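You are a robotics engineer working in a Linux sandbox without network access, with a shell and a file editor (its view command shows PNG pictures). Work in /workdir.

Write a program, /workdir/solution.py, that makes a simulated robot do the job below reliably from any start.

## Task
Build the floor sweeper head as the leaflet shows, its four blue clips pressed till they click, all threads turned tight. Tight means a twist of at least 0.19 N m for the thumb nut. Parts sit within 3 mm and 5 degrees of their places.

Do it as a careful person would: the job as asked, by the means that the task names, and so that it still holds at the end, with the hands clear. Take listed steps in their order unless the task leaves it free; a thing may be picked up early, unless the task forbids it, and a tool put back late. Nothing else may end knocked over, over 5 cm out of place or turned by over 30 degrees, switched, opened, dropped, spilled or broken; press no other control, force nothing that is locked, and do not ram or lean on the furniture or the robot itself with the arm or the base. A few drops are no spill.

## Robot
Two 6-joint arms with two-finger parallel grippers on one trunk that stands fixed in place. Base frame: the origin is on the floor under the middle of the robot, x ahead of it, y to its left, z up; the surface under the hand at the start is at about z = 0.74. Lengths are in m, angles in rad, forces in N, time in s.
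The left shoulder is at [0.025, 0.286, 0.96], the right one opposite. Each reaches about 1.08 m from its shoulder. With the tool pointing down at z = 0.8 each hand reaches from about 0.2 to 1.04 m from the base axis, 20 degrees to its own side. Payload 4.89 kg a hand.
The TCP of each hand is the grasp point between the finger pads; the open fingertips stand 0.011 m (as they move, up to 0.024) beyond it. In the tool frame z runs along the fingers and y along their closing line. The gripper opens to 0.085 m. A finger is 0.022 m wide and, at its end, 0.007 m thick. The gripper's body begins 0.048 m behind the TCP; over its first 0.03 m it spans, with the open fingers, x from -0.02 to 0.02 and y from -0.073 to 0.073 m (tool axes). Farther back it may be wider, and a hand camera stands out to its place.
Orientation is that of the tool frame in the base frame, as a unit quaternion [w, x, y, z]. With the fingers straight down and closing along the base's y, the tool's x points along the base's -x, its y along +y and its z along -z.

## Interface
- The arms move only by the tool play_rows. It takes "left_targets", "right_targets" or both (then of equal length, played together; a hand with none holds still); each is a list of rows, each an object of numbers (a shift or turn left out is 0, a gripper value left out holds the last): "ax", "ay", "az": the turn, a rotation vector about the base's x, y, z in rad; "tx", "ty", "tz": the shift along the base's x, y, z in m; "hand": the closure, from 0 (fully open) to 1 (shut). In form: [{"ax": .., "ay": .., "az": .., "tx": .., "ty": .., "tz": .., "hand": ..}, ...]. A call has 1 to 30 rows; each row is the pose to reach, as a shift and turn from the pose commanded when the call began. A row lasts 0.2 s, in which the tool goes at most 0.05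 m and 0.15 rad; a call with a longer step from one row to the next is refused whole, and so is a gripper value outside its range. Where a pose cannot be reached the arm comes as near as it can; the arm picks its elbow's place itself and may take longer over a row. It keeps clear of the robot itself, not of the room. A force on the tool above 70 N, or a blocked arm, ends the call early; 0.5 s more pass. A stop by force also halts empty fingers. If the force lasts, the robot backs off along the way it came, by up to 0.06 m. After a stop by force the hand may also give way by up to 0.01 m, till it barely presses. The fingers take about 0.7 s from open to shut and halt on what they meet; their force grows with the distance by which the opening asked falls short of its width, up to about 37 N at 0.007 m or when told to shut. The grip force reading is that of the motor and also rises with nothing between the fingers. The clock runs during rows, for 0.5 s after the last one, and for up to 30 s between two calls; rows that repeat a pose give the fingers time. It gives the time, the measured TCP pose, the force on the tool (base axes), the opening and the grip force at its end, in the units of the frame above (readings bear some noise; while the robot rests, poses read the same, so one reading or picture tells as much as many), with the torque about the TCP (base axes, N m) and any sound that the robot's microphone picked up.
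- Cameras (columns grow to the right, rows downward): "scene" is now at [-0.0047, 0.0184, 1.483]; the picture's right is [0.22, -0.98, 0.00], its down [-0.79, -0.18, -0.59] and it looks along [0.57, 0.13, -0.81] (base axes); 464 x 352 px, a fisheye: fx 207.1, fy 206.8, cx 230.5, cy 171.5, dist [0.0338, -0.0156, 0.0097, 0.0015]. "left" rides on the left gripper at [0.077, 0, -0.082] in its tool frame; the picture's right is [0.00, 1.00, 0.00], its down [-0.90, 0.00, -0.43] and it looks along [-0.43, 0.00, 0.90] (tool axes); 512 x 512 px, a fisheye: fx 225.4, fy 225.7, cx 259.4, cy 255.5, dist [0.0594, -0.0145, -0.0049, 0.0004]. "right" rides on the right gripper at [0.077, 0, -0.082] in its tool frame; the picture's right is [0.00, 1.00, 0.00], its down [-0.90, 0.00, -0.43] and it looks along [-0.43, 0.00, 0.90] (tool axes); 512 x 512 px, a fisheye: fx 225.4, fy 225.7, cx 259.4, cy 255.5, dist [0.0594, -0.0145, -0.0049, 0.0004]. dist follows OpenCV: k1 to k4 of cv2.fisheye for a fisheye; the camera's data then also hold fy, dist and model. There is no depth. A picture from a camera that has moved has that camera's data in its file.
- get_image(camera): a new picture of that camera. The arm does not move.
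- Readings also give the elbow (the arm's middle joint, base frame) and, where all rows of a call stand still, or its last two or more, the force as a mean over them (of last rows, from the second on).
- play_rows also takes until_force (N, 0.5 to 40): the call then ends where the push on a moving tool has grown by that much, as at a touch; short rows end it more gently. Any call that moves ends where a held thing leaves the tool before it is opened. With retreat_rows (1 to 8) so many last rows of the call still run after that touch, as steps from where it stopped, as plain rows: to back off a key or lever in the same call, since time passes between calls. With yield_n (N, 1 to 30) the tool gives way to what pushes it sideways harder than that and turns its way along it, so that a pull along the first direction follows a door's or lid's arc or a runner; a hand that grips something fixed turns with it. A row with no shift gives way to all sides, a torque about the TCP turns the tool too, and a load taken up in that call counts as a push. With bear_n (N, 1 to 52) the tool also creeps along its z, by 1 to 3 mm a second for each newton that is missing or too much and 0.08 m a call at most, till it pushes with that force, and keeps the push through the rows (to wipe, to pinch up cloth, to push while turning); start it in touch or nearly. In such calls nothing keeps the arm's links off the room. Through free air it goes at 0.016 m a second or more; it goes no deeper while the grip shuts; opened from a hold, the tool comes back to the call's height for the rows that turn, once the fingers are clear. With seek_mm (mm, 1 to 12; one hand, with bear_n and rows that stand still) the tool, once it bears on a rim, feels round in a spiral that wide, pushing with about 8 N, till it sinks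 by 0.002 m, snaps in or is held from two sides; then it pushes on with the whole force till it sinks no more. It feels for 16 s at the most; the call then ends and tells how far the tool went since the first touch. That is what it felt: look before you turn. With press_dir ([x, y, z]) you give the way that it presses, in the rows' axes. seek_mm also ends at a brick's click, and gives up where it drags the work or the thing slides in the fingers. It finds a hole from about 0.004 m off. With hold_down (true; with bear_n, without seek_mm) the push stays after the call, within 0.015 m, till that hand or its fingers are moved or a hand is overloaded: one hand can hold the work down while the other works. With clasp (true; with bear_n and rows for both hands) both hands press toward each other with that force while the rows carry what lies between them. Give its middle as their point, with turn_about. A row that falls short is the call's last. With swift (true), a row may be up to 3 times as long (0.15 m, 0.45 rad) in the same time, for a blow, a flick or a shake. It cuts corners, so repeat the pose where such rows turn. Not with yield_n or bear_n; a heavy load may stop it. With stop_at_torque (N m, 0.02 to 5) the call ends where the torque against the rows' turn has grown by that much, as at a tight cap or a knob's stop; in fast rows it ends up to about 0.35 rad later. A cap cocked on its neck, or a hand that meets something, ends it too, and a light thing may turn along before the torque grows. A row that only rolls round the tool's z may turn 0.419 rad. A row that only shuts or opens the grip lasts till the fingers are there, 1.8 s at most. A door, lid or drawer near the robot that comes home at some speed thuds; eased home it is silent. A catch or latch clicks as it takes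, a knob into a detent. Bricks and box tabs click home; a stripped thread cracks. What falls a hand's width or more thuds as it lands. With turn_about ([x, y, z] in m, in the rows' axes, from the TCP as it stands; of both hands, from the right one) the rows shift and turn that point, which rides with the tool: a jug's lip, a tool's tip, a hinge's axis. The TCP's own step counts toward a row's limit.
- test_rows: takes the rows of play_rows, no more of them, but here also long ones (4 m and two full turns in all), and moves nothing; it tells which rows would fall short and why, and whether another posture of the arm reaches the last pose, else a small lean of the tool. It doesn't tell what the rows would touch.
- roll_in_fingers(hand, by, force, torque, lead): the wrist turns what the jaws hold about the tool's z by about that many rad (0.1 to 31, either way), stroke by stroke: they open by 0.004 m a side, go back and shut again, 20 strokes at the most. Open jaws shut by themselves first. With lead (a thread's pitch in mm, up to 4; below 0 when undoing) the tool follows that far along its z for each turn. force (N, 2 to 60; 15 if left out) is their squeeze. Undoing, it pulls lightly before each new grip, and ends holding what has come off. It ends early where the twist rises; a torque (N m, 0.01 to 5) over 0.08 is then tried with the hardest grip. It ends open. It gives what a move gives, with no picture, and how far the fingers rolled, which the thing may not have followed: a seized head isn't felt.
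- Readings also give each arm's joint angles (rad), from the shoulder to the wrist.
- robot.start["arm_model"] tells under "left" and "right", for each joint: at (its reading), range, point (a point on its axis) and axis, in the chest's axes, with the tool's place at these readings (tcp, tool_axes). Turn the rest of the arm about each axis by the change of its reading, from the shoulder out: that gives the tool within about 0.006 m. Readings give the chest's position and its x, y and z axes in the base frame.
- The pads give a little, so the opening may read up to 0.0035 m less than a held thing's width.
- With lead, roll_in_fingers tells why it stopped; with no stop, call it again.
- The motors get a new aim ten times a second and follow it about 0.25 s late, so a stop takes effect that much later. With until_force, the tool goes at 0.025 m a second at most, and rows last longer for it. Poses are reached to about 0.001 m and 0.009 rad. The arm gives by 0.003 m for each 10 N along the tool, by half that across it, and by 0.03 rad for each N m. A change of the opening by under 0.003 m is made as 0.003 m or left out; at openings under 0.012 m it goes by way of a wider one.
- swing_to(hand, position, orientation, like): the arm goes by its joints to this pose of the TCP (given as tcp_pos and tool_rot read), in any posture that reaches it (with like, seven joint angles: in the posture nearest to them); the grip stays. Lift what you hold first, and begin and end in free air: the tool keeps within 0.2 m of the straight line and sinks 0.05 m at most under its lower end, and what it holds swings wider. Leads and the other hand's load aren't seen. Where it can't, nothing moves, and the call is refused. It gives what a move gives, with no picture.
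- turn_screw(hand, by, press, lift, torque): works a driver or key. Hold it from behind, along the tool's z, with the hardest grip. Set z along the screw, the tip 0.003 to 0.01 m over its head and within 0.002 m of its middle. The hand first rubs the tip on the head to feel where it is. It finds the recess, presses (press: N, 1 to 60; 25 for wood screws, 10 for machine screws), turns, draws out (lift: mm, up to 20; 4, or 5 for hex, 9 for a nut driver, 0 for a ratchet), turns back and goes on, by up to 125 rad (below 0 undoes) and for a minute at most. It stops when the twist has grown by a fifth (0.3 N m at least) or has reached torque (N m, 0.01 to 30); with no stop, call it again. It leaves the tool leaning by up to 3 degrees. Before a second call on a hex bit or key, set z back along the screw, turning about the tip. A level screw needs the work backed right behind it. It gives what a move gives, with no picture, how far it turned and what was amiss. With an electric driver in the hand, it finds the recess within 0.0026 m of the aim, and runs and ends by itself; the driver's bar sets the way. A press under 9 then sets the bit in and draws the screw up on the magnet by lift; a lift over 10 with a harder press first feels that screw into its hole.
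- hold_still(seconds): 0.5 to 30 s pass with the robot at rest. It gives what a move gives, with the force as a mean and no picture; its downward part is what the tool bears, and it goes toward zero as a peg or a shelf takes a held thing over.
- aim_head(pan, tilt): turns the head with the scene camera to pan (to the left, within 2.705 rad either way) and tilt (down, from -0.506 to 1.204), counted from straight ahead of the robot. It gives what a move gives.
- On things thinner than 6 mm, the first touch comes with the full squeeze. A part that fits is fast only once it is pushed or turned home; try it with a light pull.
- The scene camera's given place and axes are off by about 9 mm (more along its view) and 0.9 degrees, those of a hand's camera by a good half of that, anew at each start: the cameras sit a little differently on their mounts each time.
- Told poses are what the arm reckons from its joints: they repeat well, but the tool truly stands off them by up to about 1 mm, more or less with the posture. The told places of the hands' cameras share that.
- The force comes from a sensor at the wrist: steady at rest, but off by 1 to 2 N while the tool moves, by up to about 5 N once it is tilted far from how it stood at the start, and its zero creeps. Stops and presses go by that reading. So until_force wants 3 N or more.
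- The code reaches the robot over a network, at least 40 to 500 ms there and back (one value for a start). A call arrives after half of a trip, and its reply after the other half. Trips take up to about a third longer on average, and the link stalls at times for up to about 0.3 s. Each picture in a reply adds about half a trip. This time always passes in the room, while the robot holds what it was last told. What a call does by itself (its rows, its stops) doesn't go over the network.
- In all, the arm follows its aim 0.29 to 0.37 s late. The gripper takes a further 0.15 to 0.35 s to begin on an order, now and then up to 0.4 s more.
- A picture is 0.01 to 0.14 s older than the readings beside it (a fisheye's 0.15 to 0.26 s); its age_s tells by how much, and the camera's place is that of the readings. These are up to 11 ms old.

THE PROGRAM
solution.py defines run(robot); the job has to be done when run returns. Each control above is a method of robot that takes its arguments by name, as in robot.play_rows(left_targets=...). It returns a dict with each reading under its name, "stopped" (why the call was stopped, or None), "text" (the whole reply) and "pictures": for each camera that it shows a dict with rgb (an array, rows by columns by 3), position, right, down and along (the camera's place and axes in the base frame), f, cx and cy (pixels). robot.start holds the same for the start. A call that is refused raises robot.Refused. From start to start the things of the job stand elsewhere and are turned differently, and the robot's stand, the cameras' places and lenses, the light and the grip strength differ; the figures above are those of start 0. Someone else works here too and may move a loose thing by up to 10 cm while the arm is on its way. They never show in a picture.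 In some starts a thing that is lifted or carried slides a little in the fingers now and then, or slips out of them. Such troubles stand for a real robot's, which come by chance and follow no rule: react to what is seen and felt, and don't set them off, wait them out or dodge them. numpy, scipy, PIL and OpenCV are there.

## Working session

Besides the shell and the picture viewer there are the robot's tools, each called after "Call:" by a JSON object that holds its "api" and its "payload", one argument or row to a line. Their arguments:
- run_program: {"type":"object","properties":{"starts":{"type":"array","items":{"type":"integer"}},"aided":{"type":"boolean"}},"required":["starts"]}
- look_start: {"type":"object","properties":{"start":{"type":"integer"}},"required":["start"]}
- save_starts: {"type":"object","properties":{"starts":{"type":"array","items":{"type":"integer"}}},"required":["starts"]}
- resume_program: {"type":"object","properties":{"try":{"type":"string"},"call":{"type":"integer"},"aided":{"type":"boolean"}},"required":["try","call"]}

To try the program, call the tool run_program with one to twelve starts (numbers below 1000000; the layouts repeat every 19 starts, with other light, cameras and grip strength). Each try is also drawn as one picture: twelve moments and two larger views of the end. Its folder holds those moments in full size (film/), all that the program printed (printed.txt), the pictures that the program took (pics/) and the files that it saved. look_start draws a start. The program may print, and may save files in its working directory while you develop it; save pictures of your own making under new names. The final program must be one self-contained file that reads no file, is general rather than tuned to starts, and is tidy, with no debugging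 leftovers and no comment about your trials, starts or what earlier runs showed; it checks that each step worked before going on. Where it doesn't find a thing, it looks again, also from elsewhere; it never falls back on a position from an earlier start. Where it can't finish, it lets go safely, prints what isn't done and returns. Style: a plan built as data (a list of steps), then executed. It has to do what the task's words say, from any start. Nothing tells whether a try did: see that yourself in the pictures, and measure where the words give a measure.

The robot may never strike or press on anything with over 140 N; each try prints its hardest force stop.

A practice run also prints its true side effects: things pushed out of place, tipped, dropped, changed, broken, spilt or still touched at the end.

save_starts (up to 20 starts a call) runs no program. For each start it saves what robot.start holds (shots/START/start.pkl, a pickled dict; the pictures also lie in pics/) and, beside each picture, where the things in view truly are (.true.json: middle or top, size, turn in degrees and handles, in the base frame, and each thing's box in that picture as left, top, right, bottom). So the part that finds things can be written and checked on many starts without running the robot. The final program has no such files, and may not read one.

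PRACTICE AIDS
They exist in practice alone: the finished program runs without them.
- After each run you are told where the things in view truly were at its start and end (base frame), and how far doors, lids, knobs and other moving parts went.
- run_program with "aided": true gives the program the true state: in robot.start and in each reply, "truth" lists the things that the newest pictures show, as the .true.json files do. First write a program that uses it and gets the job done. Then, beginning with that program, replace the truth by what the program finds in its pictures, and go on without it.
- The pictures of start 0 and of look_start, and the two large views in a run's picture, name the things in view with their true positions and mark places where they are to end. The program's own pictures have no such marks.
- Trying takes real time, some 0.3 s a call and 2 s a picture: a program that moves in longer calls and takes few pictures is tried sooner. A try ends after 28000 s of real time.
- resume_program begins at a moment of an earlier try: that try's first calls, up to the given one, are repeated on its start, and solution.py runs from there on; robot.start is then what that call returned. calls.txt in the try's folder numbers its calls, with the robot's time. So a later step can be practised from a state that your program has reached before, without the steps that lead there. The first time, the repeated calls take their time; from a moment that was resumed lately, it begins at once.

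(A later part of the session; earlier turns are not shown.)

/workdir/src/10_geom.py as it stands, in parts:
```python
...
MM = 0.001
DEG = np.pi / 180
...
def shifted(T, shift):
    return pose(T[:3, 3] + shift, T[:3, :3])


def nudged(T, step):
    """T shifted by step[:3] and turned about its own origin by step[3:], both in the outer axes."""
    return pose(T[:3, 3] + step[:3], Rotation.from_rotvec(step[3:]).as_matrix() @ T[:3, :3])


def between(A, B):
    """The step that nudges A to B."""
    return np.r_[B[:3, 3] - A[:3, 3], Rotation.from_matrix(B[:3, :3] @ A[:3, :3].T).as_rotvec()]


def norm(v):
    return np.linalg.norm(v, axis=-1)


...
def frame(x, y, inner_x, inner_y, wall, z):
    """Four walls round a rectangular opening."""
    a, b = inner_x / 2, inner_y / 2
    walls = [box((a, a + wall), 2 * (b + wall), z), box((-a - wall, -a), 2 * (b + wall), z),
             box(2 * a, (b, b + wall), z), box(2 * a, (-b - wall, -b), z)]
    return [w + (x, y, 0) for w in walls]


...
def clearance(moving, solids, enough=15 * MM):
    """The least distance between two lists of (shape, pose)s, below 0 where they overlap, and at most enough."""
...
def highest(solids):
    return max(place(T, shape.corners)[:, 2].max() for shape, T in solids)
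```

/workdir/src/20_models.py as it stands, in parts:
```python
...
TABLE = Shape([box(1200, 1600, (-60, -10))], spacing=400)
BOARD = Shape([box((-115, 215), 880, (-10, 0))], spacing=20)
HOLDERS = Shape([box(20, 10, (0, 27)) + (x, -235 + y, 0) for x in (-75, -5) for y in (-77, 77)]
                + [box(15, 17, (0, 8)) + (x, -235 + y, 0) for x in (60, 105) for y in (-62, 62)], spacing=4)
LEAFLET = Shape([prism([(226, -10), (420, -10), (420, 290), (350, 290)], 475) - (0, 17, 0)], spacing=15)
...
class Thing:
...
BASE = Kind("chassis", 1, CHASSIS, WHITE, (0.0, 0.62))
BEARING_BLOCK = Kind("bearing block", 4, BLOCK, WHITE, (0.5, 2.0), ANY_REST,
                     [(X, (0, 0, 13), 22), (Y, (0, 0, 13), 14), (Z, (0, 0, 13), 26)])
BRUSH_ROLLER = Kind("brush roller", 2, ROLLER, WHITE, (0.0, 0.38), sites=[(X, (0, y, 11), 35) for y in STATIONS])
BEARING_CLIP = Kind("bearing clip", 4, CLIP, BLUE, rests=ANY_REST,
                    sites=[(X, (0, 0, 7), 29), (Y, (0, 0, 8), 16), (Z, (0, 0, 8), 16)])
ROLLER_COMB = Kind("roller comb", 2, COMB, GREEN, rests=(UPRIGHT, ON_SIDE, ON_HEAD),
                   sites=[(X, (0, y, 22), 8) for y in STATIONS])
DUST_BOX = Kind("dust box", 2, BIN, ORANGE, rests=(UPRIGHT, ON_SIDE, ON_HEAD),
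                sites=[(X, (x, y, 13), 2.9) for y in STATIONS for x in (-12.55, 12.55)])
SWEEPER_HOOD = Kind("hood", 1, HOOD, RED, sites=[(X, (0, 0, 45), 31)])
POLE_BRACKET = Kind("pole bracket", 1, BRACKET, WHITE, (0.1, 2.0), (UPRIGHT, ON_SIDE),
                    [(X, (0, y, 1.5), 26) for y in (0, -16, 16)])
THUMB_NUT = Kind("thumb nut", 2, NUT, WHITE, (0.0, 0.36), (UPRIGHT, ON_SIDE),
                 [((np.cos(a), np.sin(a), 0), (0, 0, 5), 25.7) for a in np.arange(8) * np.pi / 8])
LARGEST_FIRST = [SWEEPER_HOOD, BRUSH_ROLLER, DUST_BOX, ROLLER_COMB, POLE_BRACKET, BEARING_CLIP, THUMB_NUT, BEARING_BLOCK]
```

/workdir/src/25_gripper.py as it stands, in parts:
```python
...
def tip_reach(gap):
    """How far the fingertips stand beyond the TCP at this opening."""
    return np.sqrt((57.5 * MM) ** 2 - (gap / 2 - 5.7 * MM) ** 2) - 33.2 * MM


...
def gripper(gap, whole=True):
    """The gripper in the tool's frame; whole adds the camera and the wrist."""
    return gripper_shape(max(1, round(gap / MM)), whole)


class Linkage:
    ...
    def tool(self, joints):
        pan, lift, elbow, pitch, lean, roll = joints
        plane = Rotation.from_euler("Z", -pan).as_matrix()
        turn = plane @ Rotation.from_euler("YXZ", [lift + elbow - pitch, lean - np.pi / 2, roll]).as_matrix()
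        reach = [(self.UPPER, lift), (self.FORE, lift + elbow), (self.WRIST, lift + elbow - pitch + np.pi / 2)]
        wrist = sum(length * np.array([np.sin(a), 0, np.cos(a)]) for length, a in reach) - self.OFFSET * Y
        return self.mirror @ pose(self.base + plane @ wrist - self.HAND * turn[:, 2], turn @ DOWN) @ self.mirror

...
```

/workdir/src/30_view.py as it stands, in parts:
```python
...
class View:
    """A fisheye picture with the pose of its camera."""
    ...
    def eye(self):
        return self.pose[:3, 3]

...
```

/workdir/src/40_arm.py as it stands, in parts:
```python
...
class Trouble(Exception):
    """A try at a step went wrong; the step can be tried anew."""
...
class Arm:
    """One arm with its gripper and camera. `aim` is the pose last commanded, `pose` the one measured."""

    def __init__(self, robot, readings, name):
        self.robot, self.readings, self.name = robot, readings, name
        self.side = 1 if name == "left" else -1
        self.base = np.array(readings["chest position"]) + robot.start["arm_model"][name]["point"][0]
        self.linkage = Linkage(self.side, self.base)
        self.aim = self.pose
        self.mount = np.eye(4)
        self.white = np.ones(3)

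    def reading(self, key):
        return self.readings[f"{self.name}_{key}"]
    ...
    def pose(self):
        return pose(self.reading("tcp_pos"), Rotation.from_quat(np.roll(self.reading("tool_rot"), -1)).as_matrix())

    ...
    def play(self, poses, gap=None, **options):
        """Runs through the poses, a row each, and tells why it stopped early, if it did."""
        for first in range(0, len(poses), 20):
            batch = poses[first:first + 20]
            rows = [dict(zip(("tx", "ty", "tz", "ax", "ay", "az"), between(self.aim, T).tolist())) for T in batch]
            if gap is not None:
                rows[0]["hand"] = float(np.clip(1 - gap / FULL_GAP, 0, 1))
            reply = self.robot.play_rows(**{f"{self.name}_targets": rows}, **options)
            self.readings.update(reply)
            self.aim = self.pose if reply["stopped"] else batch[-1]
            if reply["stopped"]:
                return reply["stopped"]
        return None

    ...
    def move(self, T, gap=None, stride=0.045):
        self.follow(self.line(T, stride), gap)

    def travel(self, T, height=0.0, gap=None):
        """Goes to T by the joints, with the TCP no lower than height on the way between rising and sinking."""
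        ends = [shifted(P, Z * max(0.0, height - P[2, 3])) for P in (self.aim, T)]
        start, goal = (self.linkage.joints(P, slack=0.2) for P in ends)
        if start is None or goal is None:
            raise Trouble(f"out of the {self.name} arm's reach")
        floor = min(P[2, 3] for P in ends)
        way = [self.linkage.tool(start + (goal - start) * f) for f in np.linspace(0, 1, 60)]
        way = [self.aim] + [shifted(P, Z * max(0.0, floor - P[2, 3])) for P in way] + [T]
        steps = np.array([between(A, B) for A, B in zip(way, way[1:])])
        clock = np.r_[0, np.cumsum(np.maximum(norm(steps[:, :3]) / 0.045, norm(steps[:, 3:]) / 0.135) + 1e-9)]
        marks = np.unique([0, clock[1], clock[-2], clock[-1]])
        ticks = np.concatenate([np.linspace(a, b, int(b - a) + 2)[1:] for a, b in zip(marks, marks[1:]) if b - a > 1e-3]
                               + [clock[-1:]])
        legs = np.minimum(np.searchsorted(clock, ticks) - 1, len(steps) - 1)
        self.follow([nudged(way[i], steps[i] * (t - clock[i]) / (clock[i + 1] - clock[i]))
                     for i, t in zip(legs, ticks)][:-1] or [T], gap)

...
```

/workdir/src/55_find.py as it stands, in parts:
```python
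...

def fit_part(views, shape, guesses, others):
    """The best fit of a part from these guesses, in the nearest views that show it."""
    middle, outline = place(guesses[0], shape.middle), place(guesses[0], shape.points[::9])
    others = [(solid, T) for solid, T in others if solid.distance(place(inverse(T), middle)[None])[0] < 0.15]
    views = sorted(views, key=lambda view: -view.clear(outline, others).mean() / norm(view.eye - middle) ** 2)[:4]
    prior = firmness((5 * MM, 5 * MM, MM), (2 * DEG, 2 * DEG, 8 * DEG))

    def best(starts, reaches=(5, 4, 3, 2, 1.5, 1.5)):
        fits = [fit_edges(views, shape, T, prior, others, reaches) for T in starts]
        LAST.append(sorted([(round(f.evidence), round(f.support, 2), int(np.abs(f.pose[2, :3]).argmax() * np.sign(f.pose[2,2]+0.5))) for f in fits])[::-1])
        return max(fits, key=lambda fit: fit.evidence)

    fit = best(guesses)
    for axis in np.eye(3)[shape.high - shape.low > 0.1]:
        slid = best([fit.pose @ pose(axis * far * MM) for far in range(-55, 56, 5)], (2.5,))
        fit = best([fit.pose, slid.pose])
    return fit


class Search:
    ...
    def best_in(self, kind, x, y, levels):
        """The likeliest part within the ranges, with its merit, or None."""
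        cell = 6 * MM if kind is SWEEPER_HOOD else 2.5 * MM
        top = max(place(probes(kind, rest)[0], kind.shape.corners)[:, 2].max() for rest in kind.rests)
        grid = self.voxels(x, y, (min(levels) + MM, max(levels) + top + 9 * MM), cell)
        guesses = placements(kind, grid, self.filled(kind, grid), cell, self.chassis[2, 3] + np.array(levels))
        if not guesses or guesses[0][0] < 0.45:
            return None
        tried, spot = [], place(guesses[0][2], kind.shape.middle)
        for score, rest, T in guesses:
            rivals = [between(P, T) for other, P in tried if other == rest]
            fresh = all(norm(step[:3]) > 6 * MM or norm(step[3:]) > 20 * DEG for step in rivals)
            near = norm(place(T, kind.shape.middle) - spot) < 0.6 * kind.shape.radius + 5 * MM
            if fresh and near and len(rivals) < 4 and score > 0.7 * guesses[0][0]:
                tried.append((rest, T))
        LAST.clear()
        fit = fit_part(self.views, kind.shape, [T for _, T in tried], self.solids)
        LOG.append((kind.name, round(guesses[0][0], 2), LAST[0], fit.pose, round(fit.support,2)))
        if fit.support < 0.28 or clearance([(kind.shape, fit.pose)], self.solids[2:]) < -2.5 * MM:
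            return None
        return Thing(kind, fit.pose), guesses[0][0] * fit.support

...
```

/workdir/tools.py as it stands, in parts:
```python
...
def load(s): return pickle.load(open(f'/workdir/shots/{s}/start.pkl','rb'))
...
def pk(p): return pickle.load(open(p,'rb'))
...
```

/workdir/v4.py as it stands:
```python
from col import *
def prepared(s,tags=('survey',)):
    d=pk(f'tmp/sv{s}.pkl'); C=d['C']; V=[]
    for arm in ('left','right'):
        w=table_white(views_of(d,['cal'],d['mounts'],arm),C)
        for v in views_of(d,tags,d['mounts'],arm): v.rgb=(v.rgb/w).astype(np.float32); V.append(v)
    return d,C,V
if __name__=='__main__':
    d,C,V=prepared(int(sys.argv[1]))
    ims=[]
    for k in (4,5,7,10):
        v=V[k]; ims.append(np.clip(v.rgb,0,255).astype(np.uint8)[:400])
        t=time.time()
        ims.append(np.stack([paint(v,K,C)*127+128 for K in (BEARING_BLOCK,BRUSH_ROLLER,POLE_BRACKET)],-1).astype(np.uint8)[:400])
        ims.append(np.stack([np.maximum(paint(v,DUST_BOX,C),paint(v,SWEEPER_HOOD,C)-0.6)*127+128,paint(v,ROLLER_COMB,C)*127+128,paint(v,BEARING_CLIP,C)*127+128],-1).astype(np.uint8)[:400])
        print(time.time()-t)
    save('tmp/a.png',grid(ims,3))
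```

View /workdir/tmp/a.png

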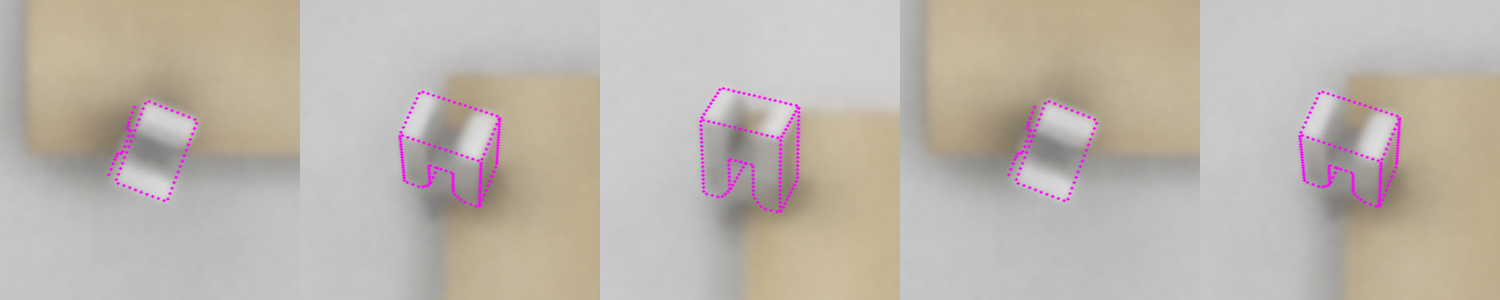

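```bash
cd /workdir && python - <<'EOF'
s=open('src/55_find.py').read()
s=s.replace('''    fit = best(guesses)
    for axis in np.eye(3)[shape.high - shape.low > 0.1]:
        slid = best([fit.pose @ pose(axis * far * MM) for far in range(-55, 56, 5)], (2.5,))
        fit = best([fit.pose, slid.pose])
    return fit
''','''    fit, size = best(guesses), shape.high - shape.low
    for axis in np.eye(3)[size > 0.1]:
        slid = best([fit.pose @ pose(axis * far * MM) for far in range(-55, 56, 5)], (2.5,))
        fit = best([fit.pose, slid.pose])
    turns = [pose(shape.middle, turn * np.pi / 2) @ pose(-shape.middle) for turn in (0 * X, X, 2 * X, -X, Y, -Y)]
    twins = [fit.pose @ turn for turn in turns if np.allclose(np.abs(turn[:3, :3]) @ size, size, atol=4.5 * MM)]
    return best(twins) if len(kind.rests) > 1 else fit
''').replace('''def fit_part(views, shape, guesses, others):
    """The best fit of a part from these guesses, in the nearest views that show it."""
''','''def fit_part(views, kind, guesses, others):
    """The best fit of a part in the nearest views that show it: from the guesses, slid lengthwise or turned over."""
    shape = kind.shape
''').replace("fit_part(self.views, kind.shape, [","fit_part(self.views, kind, [").replace("LAST[0], fit.pose","LAST[-1], fit.pose")
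open('src/55_find.py','w').write(s)

s=open('src/40_arm.py').read()
i=s.index("    def travel(self"); 
s=s[:i]+'''    def feel(self, T, force):
        """Goes straight to T, but only till a push of this many newtons; tells whether it met one."""
        start, step = self.aim, between(self.aim, T)
        stopped = self.play(self.line(T), until_force=force)
        if stopped and "as much as was asked" not in stopped:
            raise Trouble(f"the {self.name} hand was {stopped}")
        if stopped:
            self.aim = nudged(start, step * (between(start, self.pose)[:3] @ step[:3]) / (step[:3] @ step[:3]))
        return bool(stopped)

    def route(self, start, goal, height):
        """Poses on the way by the joints, with the TCP no lower than height between rising and sinking."""
        ends = [shifted(T, Z * max(0.0, height - T[2, 3])) for T in (start, goal)]
        first, last = (self.linkage.joints(T, slack=0.15) for T in ends)
        if first is None or last is None:
            return None
        floor = min(T[2, 3] for T in ends)
        way = [self.linkage.tool(first + (last - first) * f) for f in np.linspace(0, 1, 40)]
        way = [start] + [shifted(T, Z * max(0.0, floor - T[2, 3])) for T in way] + [goal]
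        steps = np.array([between(A, B) for A, B in zip(way, way[1:])])
        clock = np.r_[0, np.cumsum(np.maximum(norm(steps[:, :3]) / 0.045, norm(steps[:, 3:]) / 0.135) + 1e-9)]
        corners = clock[[0, 1, -2, -1]]
        ticks = [t for a, b in zip(corners, corners[1:]) if b - a > 0.02 for t in np.linspace(a, b, int(b - a) + 2)[1:]]
        legs = np.minimum(np.searchsorted(clock, ticks) - 1, len(steps) - 1)
        poses = [nudged(way[i], steps[i] * (t - clock[i]) / (clock[i + 1] - clock[i])) for i, t in zip(legs, ticks)]
        return poses[:-1] + [goal]

    def grip(self, gap):
        self.play([self.aim], gap)

    def solids(self, T, gap=None):
        """The gripper and what it holds, with the tool at T."""
        held = [(self.held.kind.shape, T @ self.held.pose)] if self.held else []
        return [(gripper(self.gap if gap is None else gap), T)] + held

    def look(self):
        view = View(self.robot.get_image(camera=self.name)["pictures"][self.name], self.mount, self.white)
        view.blockers = [(gripper(self.gap, whole=False), self.pose)]
        return view
'''
s=s.replace('''        self.white = np.ones(3)
''','''        self.white = np.ones(3)
        self.held = None
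''').replace('''"""One arm with its gripper and camera. `aim` is the pose last commanded, `pose` the one measured."""''',
'''"""One arm with its gripper and camera. `aim` is the pose last commanded, `pose` the one measured, and `held`
    the thing in the fingers, with its pose in the tool's frame."""''')
s=s.replace('''            self.readings.update(reply)
''','''            self.readings.update(reply)
            TRACE_CALL(self, reply)
''')
open('src/40_arm.py','w').write(s)
EOF
cat > src/60_plan.py <<'EOF'


# ---------------------------------------------------------------- what stands on the bench, and how to grip it

class Bench:
    """The chassis, the parts fitted to it and the loose ones, as far as they are known."""

    def __init__(self, chassis):
        self.chassis = Thing(BASE, chassis)
        self.fitted, self.loose = [], []

    def things(self, without=None):
        return [thing for thing in [self.chassis] + self.fitted + self.loose if thing is not without]

    def solids(self, without=None):
        fixtures = [(shape, self.chassis.pose) for shape in (TABLE, BOARD, HOLDERS, LEAFLET)]
        return fixtures + [thing.solid for thing in self.things(without)]

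    @property
    def free_height(self):
        """The height above which nothing stands but the leaflet."""
        return highest([thing.solid for thing in self.things()]) + 13 * MM


@dataclass(eq=False)
class Grasp:
    """The tool's pose in a part's frame, the width between the fingers, and how much worse than the best it is."""
    tool: np.ndarray
    width: float
    cost: float


@functools.lru_cache(maxsize=None)
def grasps(kind):
    """Every way of gripping the kind at its sites, from all round the closing line and at a few depths."""
    found = []
    for rank, (line, point, width) in enumerate(kind.sites):
        line, point, width = np.array(line, float), np.array(point) * MM, width * MM
        first = -Z if abs(line @ Z) < 0.5 else X
        for angle, side, back in itertools.product(np.arange(0, 360, 10) * DEG, (1, -1), (0, 2 * MM, 4 * MM)):
            along = Rotation.from_rotvec(line * angle).apply(first)
            axes = np.column_stack([np.cross(side * line, along), side * line, along])
            found.append(Grasp(pose(point - along * (tip_reach(width) + back), axes), width, 0.1 * rank + back / MM))
    return found


def slant(T):
    """The angle between the tool's fingers and straight down."""
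    return np.arccos(np.clip(-T[2, 2], -1, 1))


def room(grasp, T, solids):
    """The clearance of the slightly opened gripper when it takes this grasp of a part at T."""
    return clearance([(gripper(max(grasp.width + 4 * MM, 12 * MM)), T @ grasp.tool)], solids, 5 * MM)


def crowding(gap):
    """What it costs to have so little clearance."""
    return np.interp(gap / MM, (0.0, 0.5, 1.5, 3.0, 5.0), (np.inf, 6.0, 2.0, 0.5, 0.0))


def strain(arm, *poses):
    """What it costs the arm to take these poses, and others a hand's breadth above them."""
    joints = [arm.linkage.joints(shifted(T, Z * rise)) for T in poses for rise in (0, 0.1)]
    if any(j is None for j in joints):
        return np.inf
    return max(0.3 * abs(j[5]) + 2 * max(0.0, 0.7 - j[2]) + max(0.0, abs(j[4] - np.pi / 2) - 0.6) for j in joints)


@dataclass
class Move:
    """Which arm takes a thing by which grasp, and to where."""
    cost: float
    arm: "Arm"
    grasp: Grasp
    target: np.ndarray


def cheapest(moves):
    return min((move for move in moves if np.isfinite(move.cost)), key=lambda move: move.cost, default=None)


def takers(bench, arms, thing, choices):
    """(cost, arm, grasp) for those of the grasps by which an arm can take the thing where it lies."""
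    for grasp in choices:
        T = thing.pose @ grasp.tool
        strains = [strain(arm, T) - 1.5 * arm.side * (T[1, 3] - bench.chassis.pose[1, 3]) for arm in arms]
        if slant(T) < 56 * DEG and abs(T[2, 1]) < 0.25 and np.isfinite(min(strains)):
            cost = grasp.cost + crowding(room(grasp, thing.pose, bench.solids()))
            yield from ((cost + extra, arm, grasp) for arm, extra in zip(arms, strains) if np.isfinite(cost + extra))


def fitting_grasps(kind, steepest=1 * DEG):
    return [grasp for grasp in grasps(kind) if slant(grasp.tool) < steepest]


def seatings(bench, arm, grasp, step, without=None):
    """(cost, target) for the ways round in which the arm can put a part that it holds by this grasp on its seat."""
    for yaw in np.arange(step.ways) * 2 * np.pi / step.ways:
        target = bench.chassis.pose @ pose(np.array(step.seat) * MM, Z * yaw)
        cost = strain(arm, target @ grasp.tool) + 6 * slant(grasp.tool)
        if np.isfinite(cost):
            yield cost + crowding(room(grasp, shifted(target, Z * step.drop * MM), bench.solids(without))), target


def direct_move(bench, arms, thing, step):
    """The best way of taking the thing straight to its seat, if there is one."""
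    for steepest in (1 * DEG, 31 * DEG):
        options = sorted(takers(bench, arms, thing, fitting_grasps(thing.kind, steepest)), key=lambda item: item[0])
        best = None
        for cost, arm, grasp in options:
            if best is None or cost < best.cost:
                moves = [Move(cost + more, arm, grasp, target) for more, target in seatings(bench, arm, grasp, step, thing)]
                best = cheapest(moves + [best] * bool(best))
        if best:
            return best
    return None
EOF
cat > src/65_steps.py <<'EOF'


# ---------------------------------------------------------------- the plan

@dataclass
class Step:
    """One part to be fitted. All in mm: seat is its place in the chassis's frame, entry how far above the seat it
    first meets what takes it, and drop how far above the seat it is let go. It fits in so many ways round."""
    kind: Kind
    seat: tuple
    entry: float
    drop: float = 0.0
    ways: int = 2
    finish: str = "set"


PLAN = ([Step(BEARING_BLOCK, (x, y, 4), entry=10) for y in (80, -80) for x in (27.25, -27.25)]
        + [Step(BRUSH_ROLLER, (x, 0, 0.3), entry=15) for x in (27.25, -27.25)]
        + [Step(BEARING_CLIP, (x, y, 23), entry=7, finish="click") for y in (80, -80) for x in (27.25, -27.25)]
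        + [Step(ROLLER_COMB, (x, 0, 4), entry=10, drop=4) for x in (53.3, -53.3)]
        + [Step(DUST_BOX, (x, 0, 4), entry=9) for x in (78.85, -78.85)]
        + [Step(SWEEPER_HOOD, (0, 0, 4), entry=78), Step(POLE_BRACKET, (0, 0, 61), entry=21)]
        + [Step(THUMB_NUT, (0, y, 67), entry=15, ways=8, finish="screw") for y in (55, -55)])
EOF
cat > t_plan.py <<'EOF'
from t_find import *
def TRACE_CALL(*a): pass
class FakeRobot: pass
def fake_arms(s):
    r=FakeRobot(); r.start=tools.load(s); rd=dict(r.start)
    return [Arm(r,rd,n) for n in ('left','right')]
kinds={k.name:k for k in LARGEST_FIRST}
def bench_of(s):
    d=pk(f'tmp/sv{s}.pkl'); b=Bench(d['C']); b.loose=[Thing(kinds[n],T) for n,T in pk(f'tmp/things{s}.pkl')]; return b
if __name__=='__main__':
  for s in map(int,sys.argv[1:]):
    b=bench_of(s); arms=fake_arms(s); out=[]; t0=time.time()
    for step in PLAN:
        opts=[(direct_move(b,arms,t,step),t) for t in b.loose if t.kind is step.kind]
        good=[o for o in opts if o[0]]
        m,t=min(good,key=lambda o:o[0].cost) if good else opts[0]
        if m: out.append(f"{step.kind.name.split()[-1]} {m.arm.name[0]} {m.cost:.1f} w{m.grasp.width*1000:.0f} g{m.grasp.cost:.1f} r{room(m.grasp,t.pose,b.solids())*1000:.1f}/{room(m.grasp,shifted(m.target,Z*step.drop*MM),b.solids(t))*1000:.1f}"+(f" SLANT{slant(m.grasp.tool)/DEG:.0f}" if slant(m.grasp.tool)>0.1 else ""))
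        else: out.append(f"{step.kind.name} NONE tilt {np.arccos(t.pose[2,2])/DEG:.0f}")
        b.loose.remove(t); b.fitted.append(Thing(step.kind,b.chassis.pose@pose(np.array(step.seat)*MM)))
    print(s,round(time.time()-t0,1),' | '.join(out))
EOF
export OMP_NUM_THREADS=1 OPENBLAS_NUM_THREADS=1; python t_find.py 1 0 | sed 's/rejected.*//' & python t_plan.py 3 4 8 9 11 13 14 17; wait
```

```text
3 7.2 block l 2.0 w14 g0.1 r2.0/3.1 | block l 2.1 w14 g0.1 r2.0/3.1 | block l 2.3 w22 g0.0 r2.0/2.7 | block l 2.4 w22 g0.0 r2.0/2.7 | roller r 2.2 w35 g0.0 r2.0/3.8 | roller r 2.3 w35 g0.0 r2.0/3.5 | clip r 2.0 w29 g0.0 r2.0/2.7 | clip r 2.2 w29 g0.0 r2.0/2.7 | clip r 2.4 w29 g0.0 r2.0/2.7 | clip r 2.4 w29 g0.0 r2.0/2.7 | comb r 5.6 w8 g2.0 r2.0/1.8 | comb r 5.6 w8 g2.0 r2.0/1.8 | box r 0.7 w3 g0.0 r3.6/3.8 | box l 1.3 w3 g0.1 r3.7/3.8 | hood l 1.7 w31 g0.0 r2.0/5.0 | bracket l 3.6 w26 g0.0 r2.0/1.8 | nut r 0.9 w26 g0.0 r2.1/5.0 | nut r 0.9 w26 g0.1 r2.3/5.0
4 5.5 block l 1.8 w14 g0.1 r2.0/3.1 | block l 1.9 w14 g0.1 r2.0/3.1 | block l 2.1 w14 g0.1 r2.0/3.1 | block l 2.2 w14 g0.1 r2.0/3.1 | roller r 2.1 w35 g0.0 r2.0/3.8 | roller r 2.2 w35 g0.0 r2.0/3.5 | clip r 2.4 w29 g0.0 r2.0/2.7 | clip r 2.0 w29 g0.0 r2.0/2.7 | clip r 2.4 w29 g0.0 r2.0/2.7 | bearing clip NONE tilt 179 | comb r 5.5 w8 g2.0 r2.0/1.8 | roller comb NONE tilt 177 | box r 1.4 w3 g0.3 r3.6/3.8 | box l 1.4 w3 g0.0 r3.7/3.8 | hood l 1.5 w31 g0.0 r2.0/5.0 | bracket l 3.4 w26 g0.0 r2.0/1.8 | nut r 1.0 w26 g0.1 r2.3/5.0 | nut r 1.0 w26 g0.3 r2.3/5.0
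8 7.9 block l 1.9 w14 g0.1 r2.0/3.1 | block l 1.9 w14 g0.1 r2.0/3.1 | block l 2.3 w22 g0.0 r2.0/2.7 | block l 2.3 w22 g0.0 r2.0/2.7 | roller r 2.1 w35 g0.0 r2.0/3.8 | brush roller NONE tilt 0 | clip r 2.1 w29 g0.0 r2.0/2.7 | clip r 2.3 w29 g0.0 r2.0/2.7 | clip r 2.5 w29 g0.0 r2.0/2.7 | clip r 2.6 w29 g0.0 r2.0/2.7 | comb r 5.0 w8 g2.0 r2.0/1.8 | comb r 5.5 w8 g2.0 r2.0/1.8 | box r 1.1 w3 g0.0 r3.6/3.8 | box l 1.3 w3 g0.0 r3.6/3.8 | hood l 1.7 w31 g0.0 r2.0/5.0 | bracket l 3.3 w26 g0.0 r2.0/1.8 | nut r 0.8 w26 g0.1 r2.3/5.0 | nut r 1.0 w26 g0.0 r2.1/5.0
9 5.2 block l 1.6 w14 g0.1 r2.0/3.1 | block l 1.9 w14 g0.1 r2.0/3.1 | block l 2.1 w14 g0.1 r2.0/3.1 | block l 2.5 w14 g0.1 r2.0/3.1 | roller r 2.1 w35 g0.0 r2.0/3.8 | roller r 2.2 w35 g0.0 r2.0/3.5 | clip r 2.0 w29 g0.0 r2.0/2.7 | clip r 4.6 w29 g2.0 r1.6/2.7 | clip r 7.4 w29 g4.0 r1.3/2.7 | bearing clip NONE tilt 91 | comb r 5.9 w8 g2.3 r2.0/1.8 | comb r 5.5 w8 g2.0 r2.0/1.8 | box l 0.9 w3 g0.1 r3.7/3.8 | box r 1.2 w3 g0.0 r3.7/3.8 | hood l 1.5 w31 g0.0 r2.0/5.0 | bracket l 3.3 w26 g0.0 r2.0/1.8 | nut r 0.9 w26 g0.1 r2.3/5.0 | nut r 1.1 w26 g0.0 r2.1/5.0
11 4.6 block l 1.7 w14 g0.1 r2.0/3.1 | block l 1.7 w14 g0.1 r2.0/3.1 | block l 1.8 w14 g0.1 r2.0/3.1 | block l 2.4 w14 g0.1 r2.0/3.1 | roller r 2.2 w35 g0.0 r2.0/3.8 | roller r 2.2 w35 g0.0 r2.0/3.5 | clip r 2.1 w29 g0.0 r2.0/2.7 | clip r 2.5 w29 g0.0 r2.0/2.7 | clip r 2.6 w29 g0.0 r2.0/2.7 | clip r 5.1 w29 g2.0 r1.5/2.7 | comb r 5.5 w8 g2.0 r2.0/1.8 | roller comb NONE tilt 100 | box l 0.8 w3 g0.1 r3.6/3.8 | box r 1.1 w3 g0.0 r3.6/3.8 | hood l 1.6 w31 g0.0 r2.0/5.0 | bracket l 3.2 w26 g0.0 r2.0/1.8 | nut r 1.0 w26 g0.0 r2.1/5.0 | nut r 1.4 w26 g0.0 r2.1/5.0
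13 5.2 block l 1.8 w14 g0.1 r2.0/3.1 | block l 2.3 w14 g0.1 r2.0/3.1 | block l 2.3 w14 g0.1 r2.0/3.1 | block l 2.4 w14 g0.1 r2.0/3.1 | roller r 2.1 w35 g0.0 r2.0/3.8 | roller r 2.2 w35 g0.0 r2.0/3.5 | clip r 2.3 w29 g0.0 r2.0/2.7 | clip r 4.4 w29 g2.0 r1.9/2.7 | clip r 7.4 w29 g4.0 r1.3/2.7 | bearing clip NONE tilt 1 | comb r 5.7 w8 g2.0 r2.0/1.8 | roller comb NONE tilt 91 | box r 1.2 w3 g0.0 r3.6/3.8 | box l 1.4 w3 g0.1 r3.6/3.8 | hood l 1.3 w31 g0.0 r2.0/5.0 | bracket l 3.3 w26 g0.0 r2.0/1.8 | nut r 1.4 w26 g0.1 r1.8/5.0 | nut r 1.8 w26 g0.6 r2.1/5.0
14 3.7 block l 1.5 w14 g0.1 r2.0/3.1 | block l 1.9 w14 g0.1 r2.0/3.1 | block l 2.0 w14 g0.1 r2.0/3.1 | block l 2.2 w14 g0.1 r2.0/3.1 | roller r 2.2 w35 g0.0 r2.0/3.8 | roller r 2.2 w35 g0.0 r2.0/3.5 | clip r 2.5 w29 g0.0 r2.0/2.7 | clip r 2.1 w29 g0.0 r2.0/2.7 | clip r 2.4 w29 g0.0 r2.0/2.7 | clip r 2.4 w29 g0.0 r2.0/2.7 | comb r 5.6 w8 g2.0 r2.0/1.8 | roller comb NONE tilt 91 | box l 1.3 w3 g0.1 r3.6/3.8 | box r 1.2 w3 g0.0 r3.6/3.8 | hood l 1.4 w31 g0.0 r2.0/5.0 | bracket l 3.3 w26 g0.0 r2.0/1.8 | nut r 1.5 w26 g0.3 r2.3/5.0 | nut r 6.9 w26 g4.5 r1.4/5.0
17 5.3 block l 1.8 w14 g0.1 r2.0/3.1 | block l 1.9 w14 g0.1 r2.0/3.1 | block l 2.0 w14 g0.1 r2.0/3.1 | block l 2.1 w14 g0.1 r2.0/3.1 | roller r 2.1 w35 g0.0 r2.0/3.8 | roller r 2.2 w35 g0.0 r2.0/3.5 | clip r 2.2 w29 g0.0 r2.0/2.7 | clip r 2.3 w29 g0.0 r2.0/2.7 | clip r 2.3 w29 g0.0 r2.0/2.7 | clip r 2.3 w29 g0.0 r2.0/2.7 | comb r 5.6 w8 g2.0 r2.0/1.8 | comb r 5.5 w8 g2.0 r2.0/1.8 | box r 1.3 w3 g0.0 r3.6/3.8 | box l 1.4 w3 g0.1 r3.7/3.8 | hood l 1.7 w31 g0.0 r2.0/5.0 | bracket l 3.3 w26 g0.0 r2.0/1.8 | nut r 1.0 w26 g0.0 r2.1/5.0 | nut r 1.1 w26 g0.3 r2.3/5.0
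1 42.3 [4.1, 4.0, 4.9, 3.0, 7.1, 5.6, 1.2, 10.7] 
     thumb nut [0.2 0.5 0.2] yaw -29.4 tilt 0 0 1.05 0.61 [(178, 0.61, 2), (145, 0.59, -2)]
    nut not in truth 1.03 0.59
0 38.0 [3.6, 3.5, 4.9, 2.0, 6.7, 5.2, 1.1, 9.3] 
  !! brush roller [ 1.1  0.5 -2.3] yaw -0.2 tilt 0 11 0.94 0.59 [(227, 0.59, 2), (226, 0.59, 2)]
     thumb nut [-0.1  0.2  0.5] yaw 22.9 tilt 1 0 1.04 0.53 [(143, 0.53, 2), (117, 0.53, -2)]
     thumb nut [-0.2  0.4 -0.2] yaw -23.7 tilt 1 0 0.9 0.55 [(153, 0.55, 2), (128, 0.55, -2)]
```

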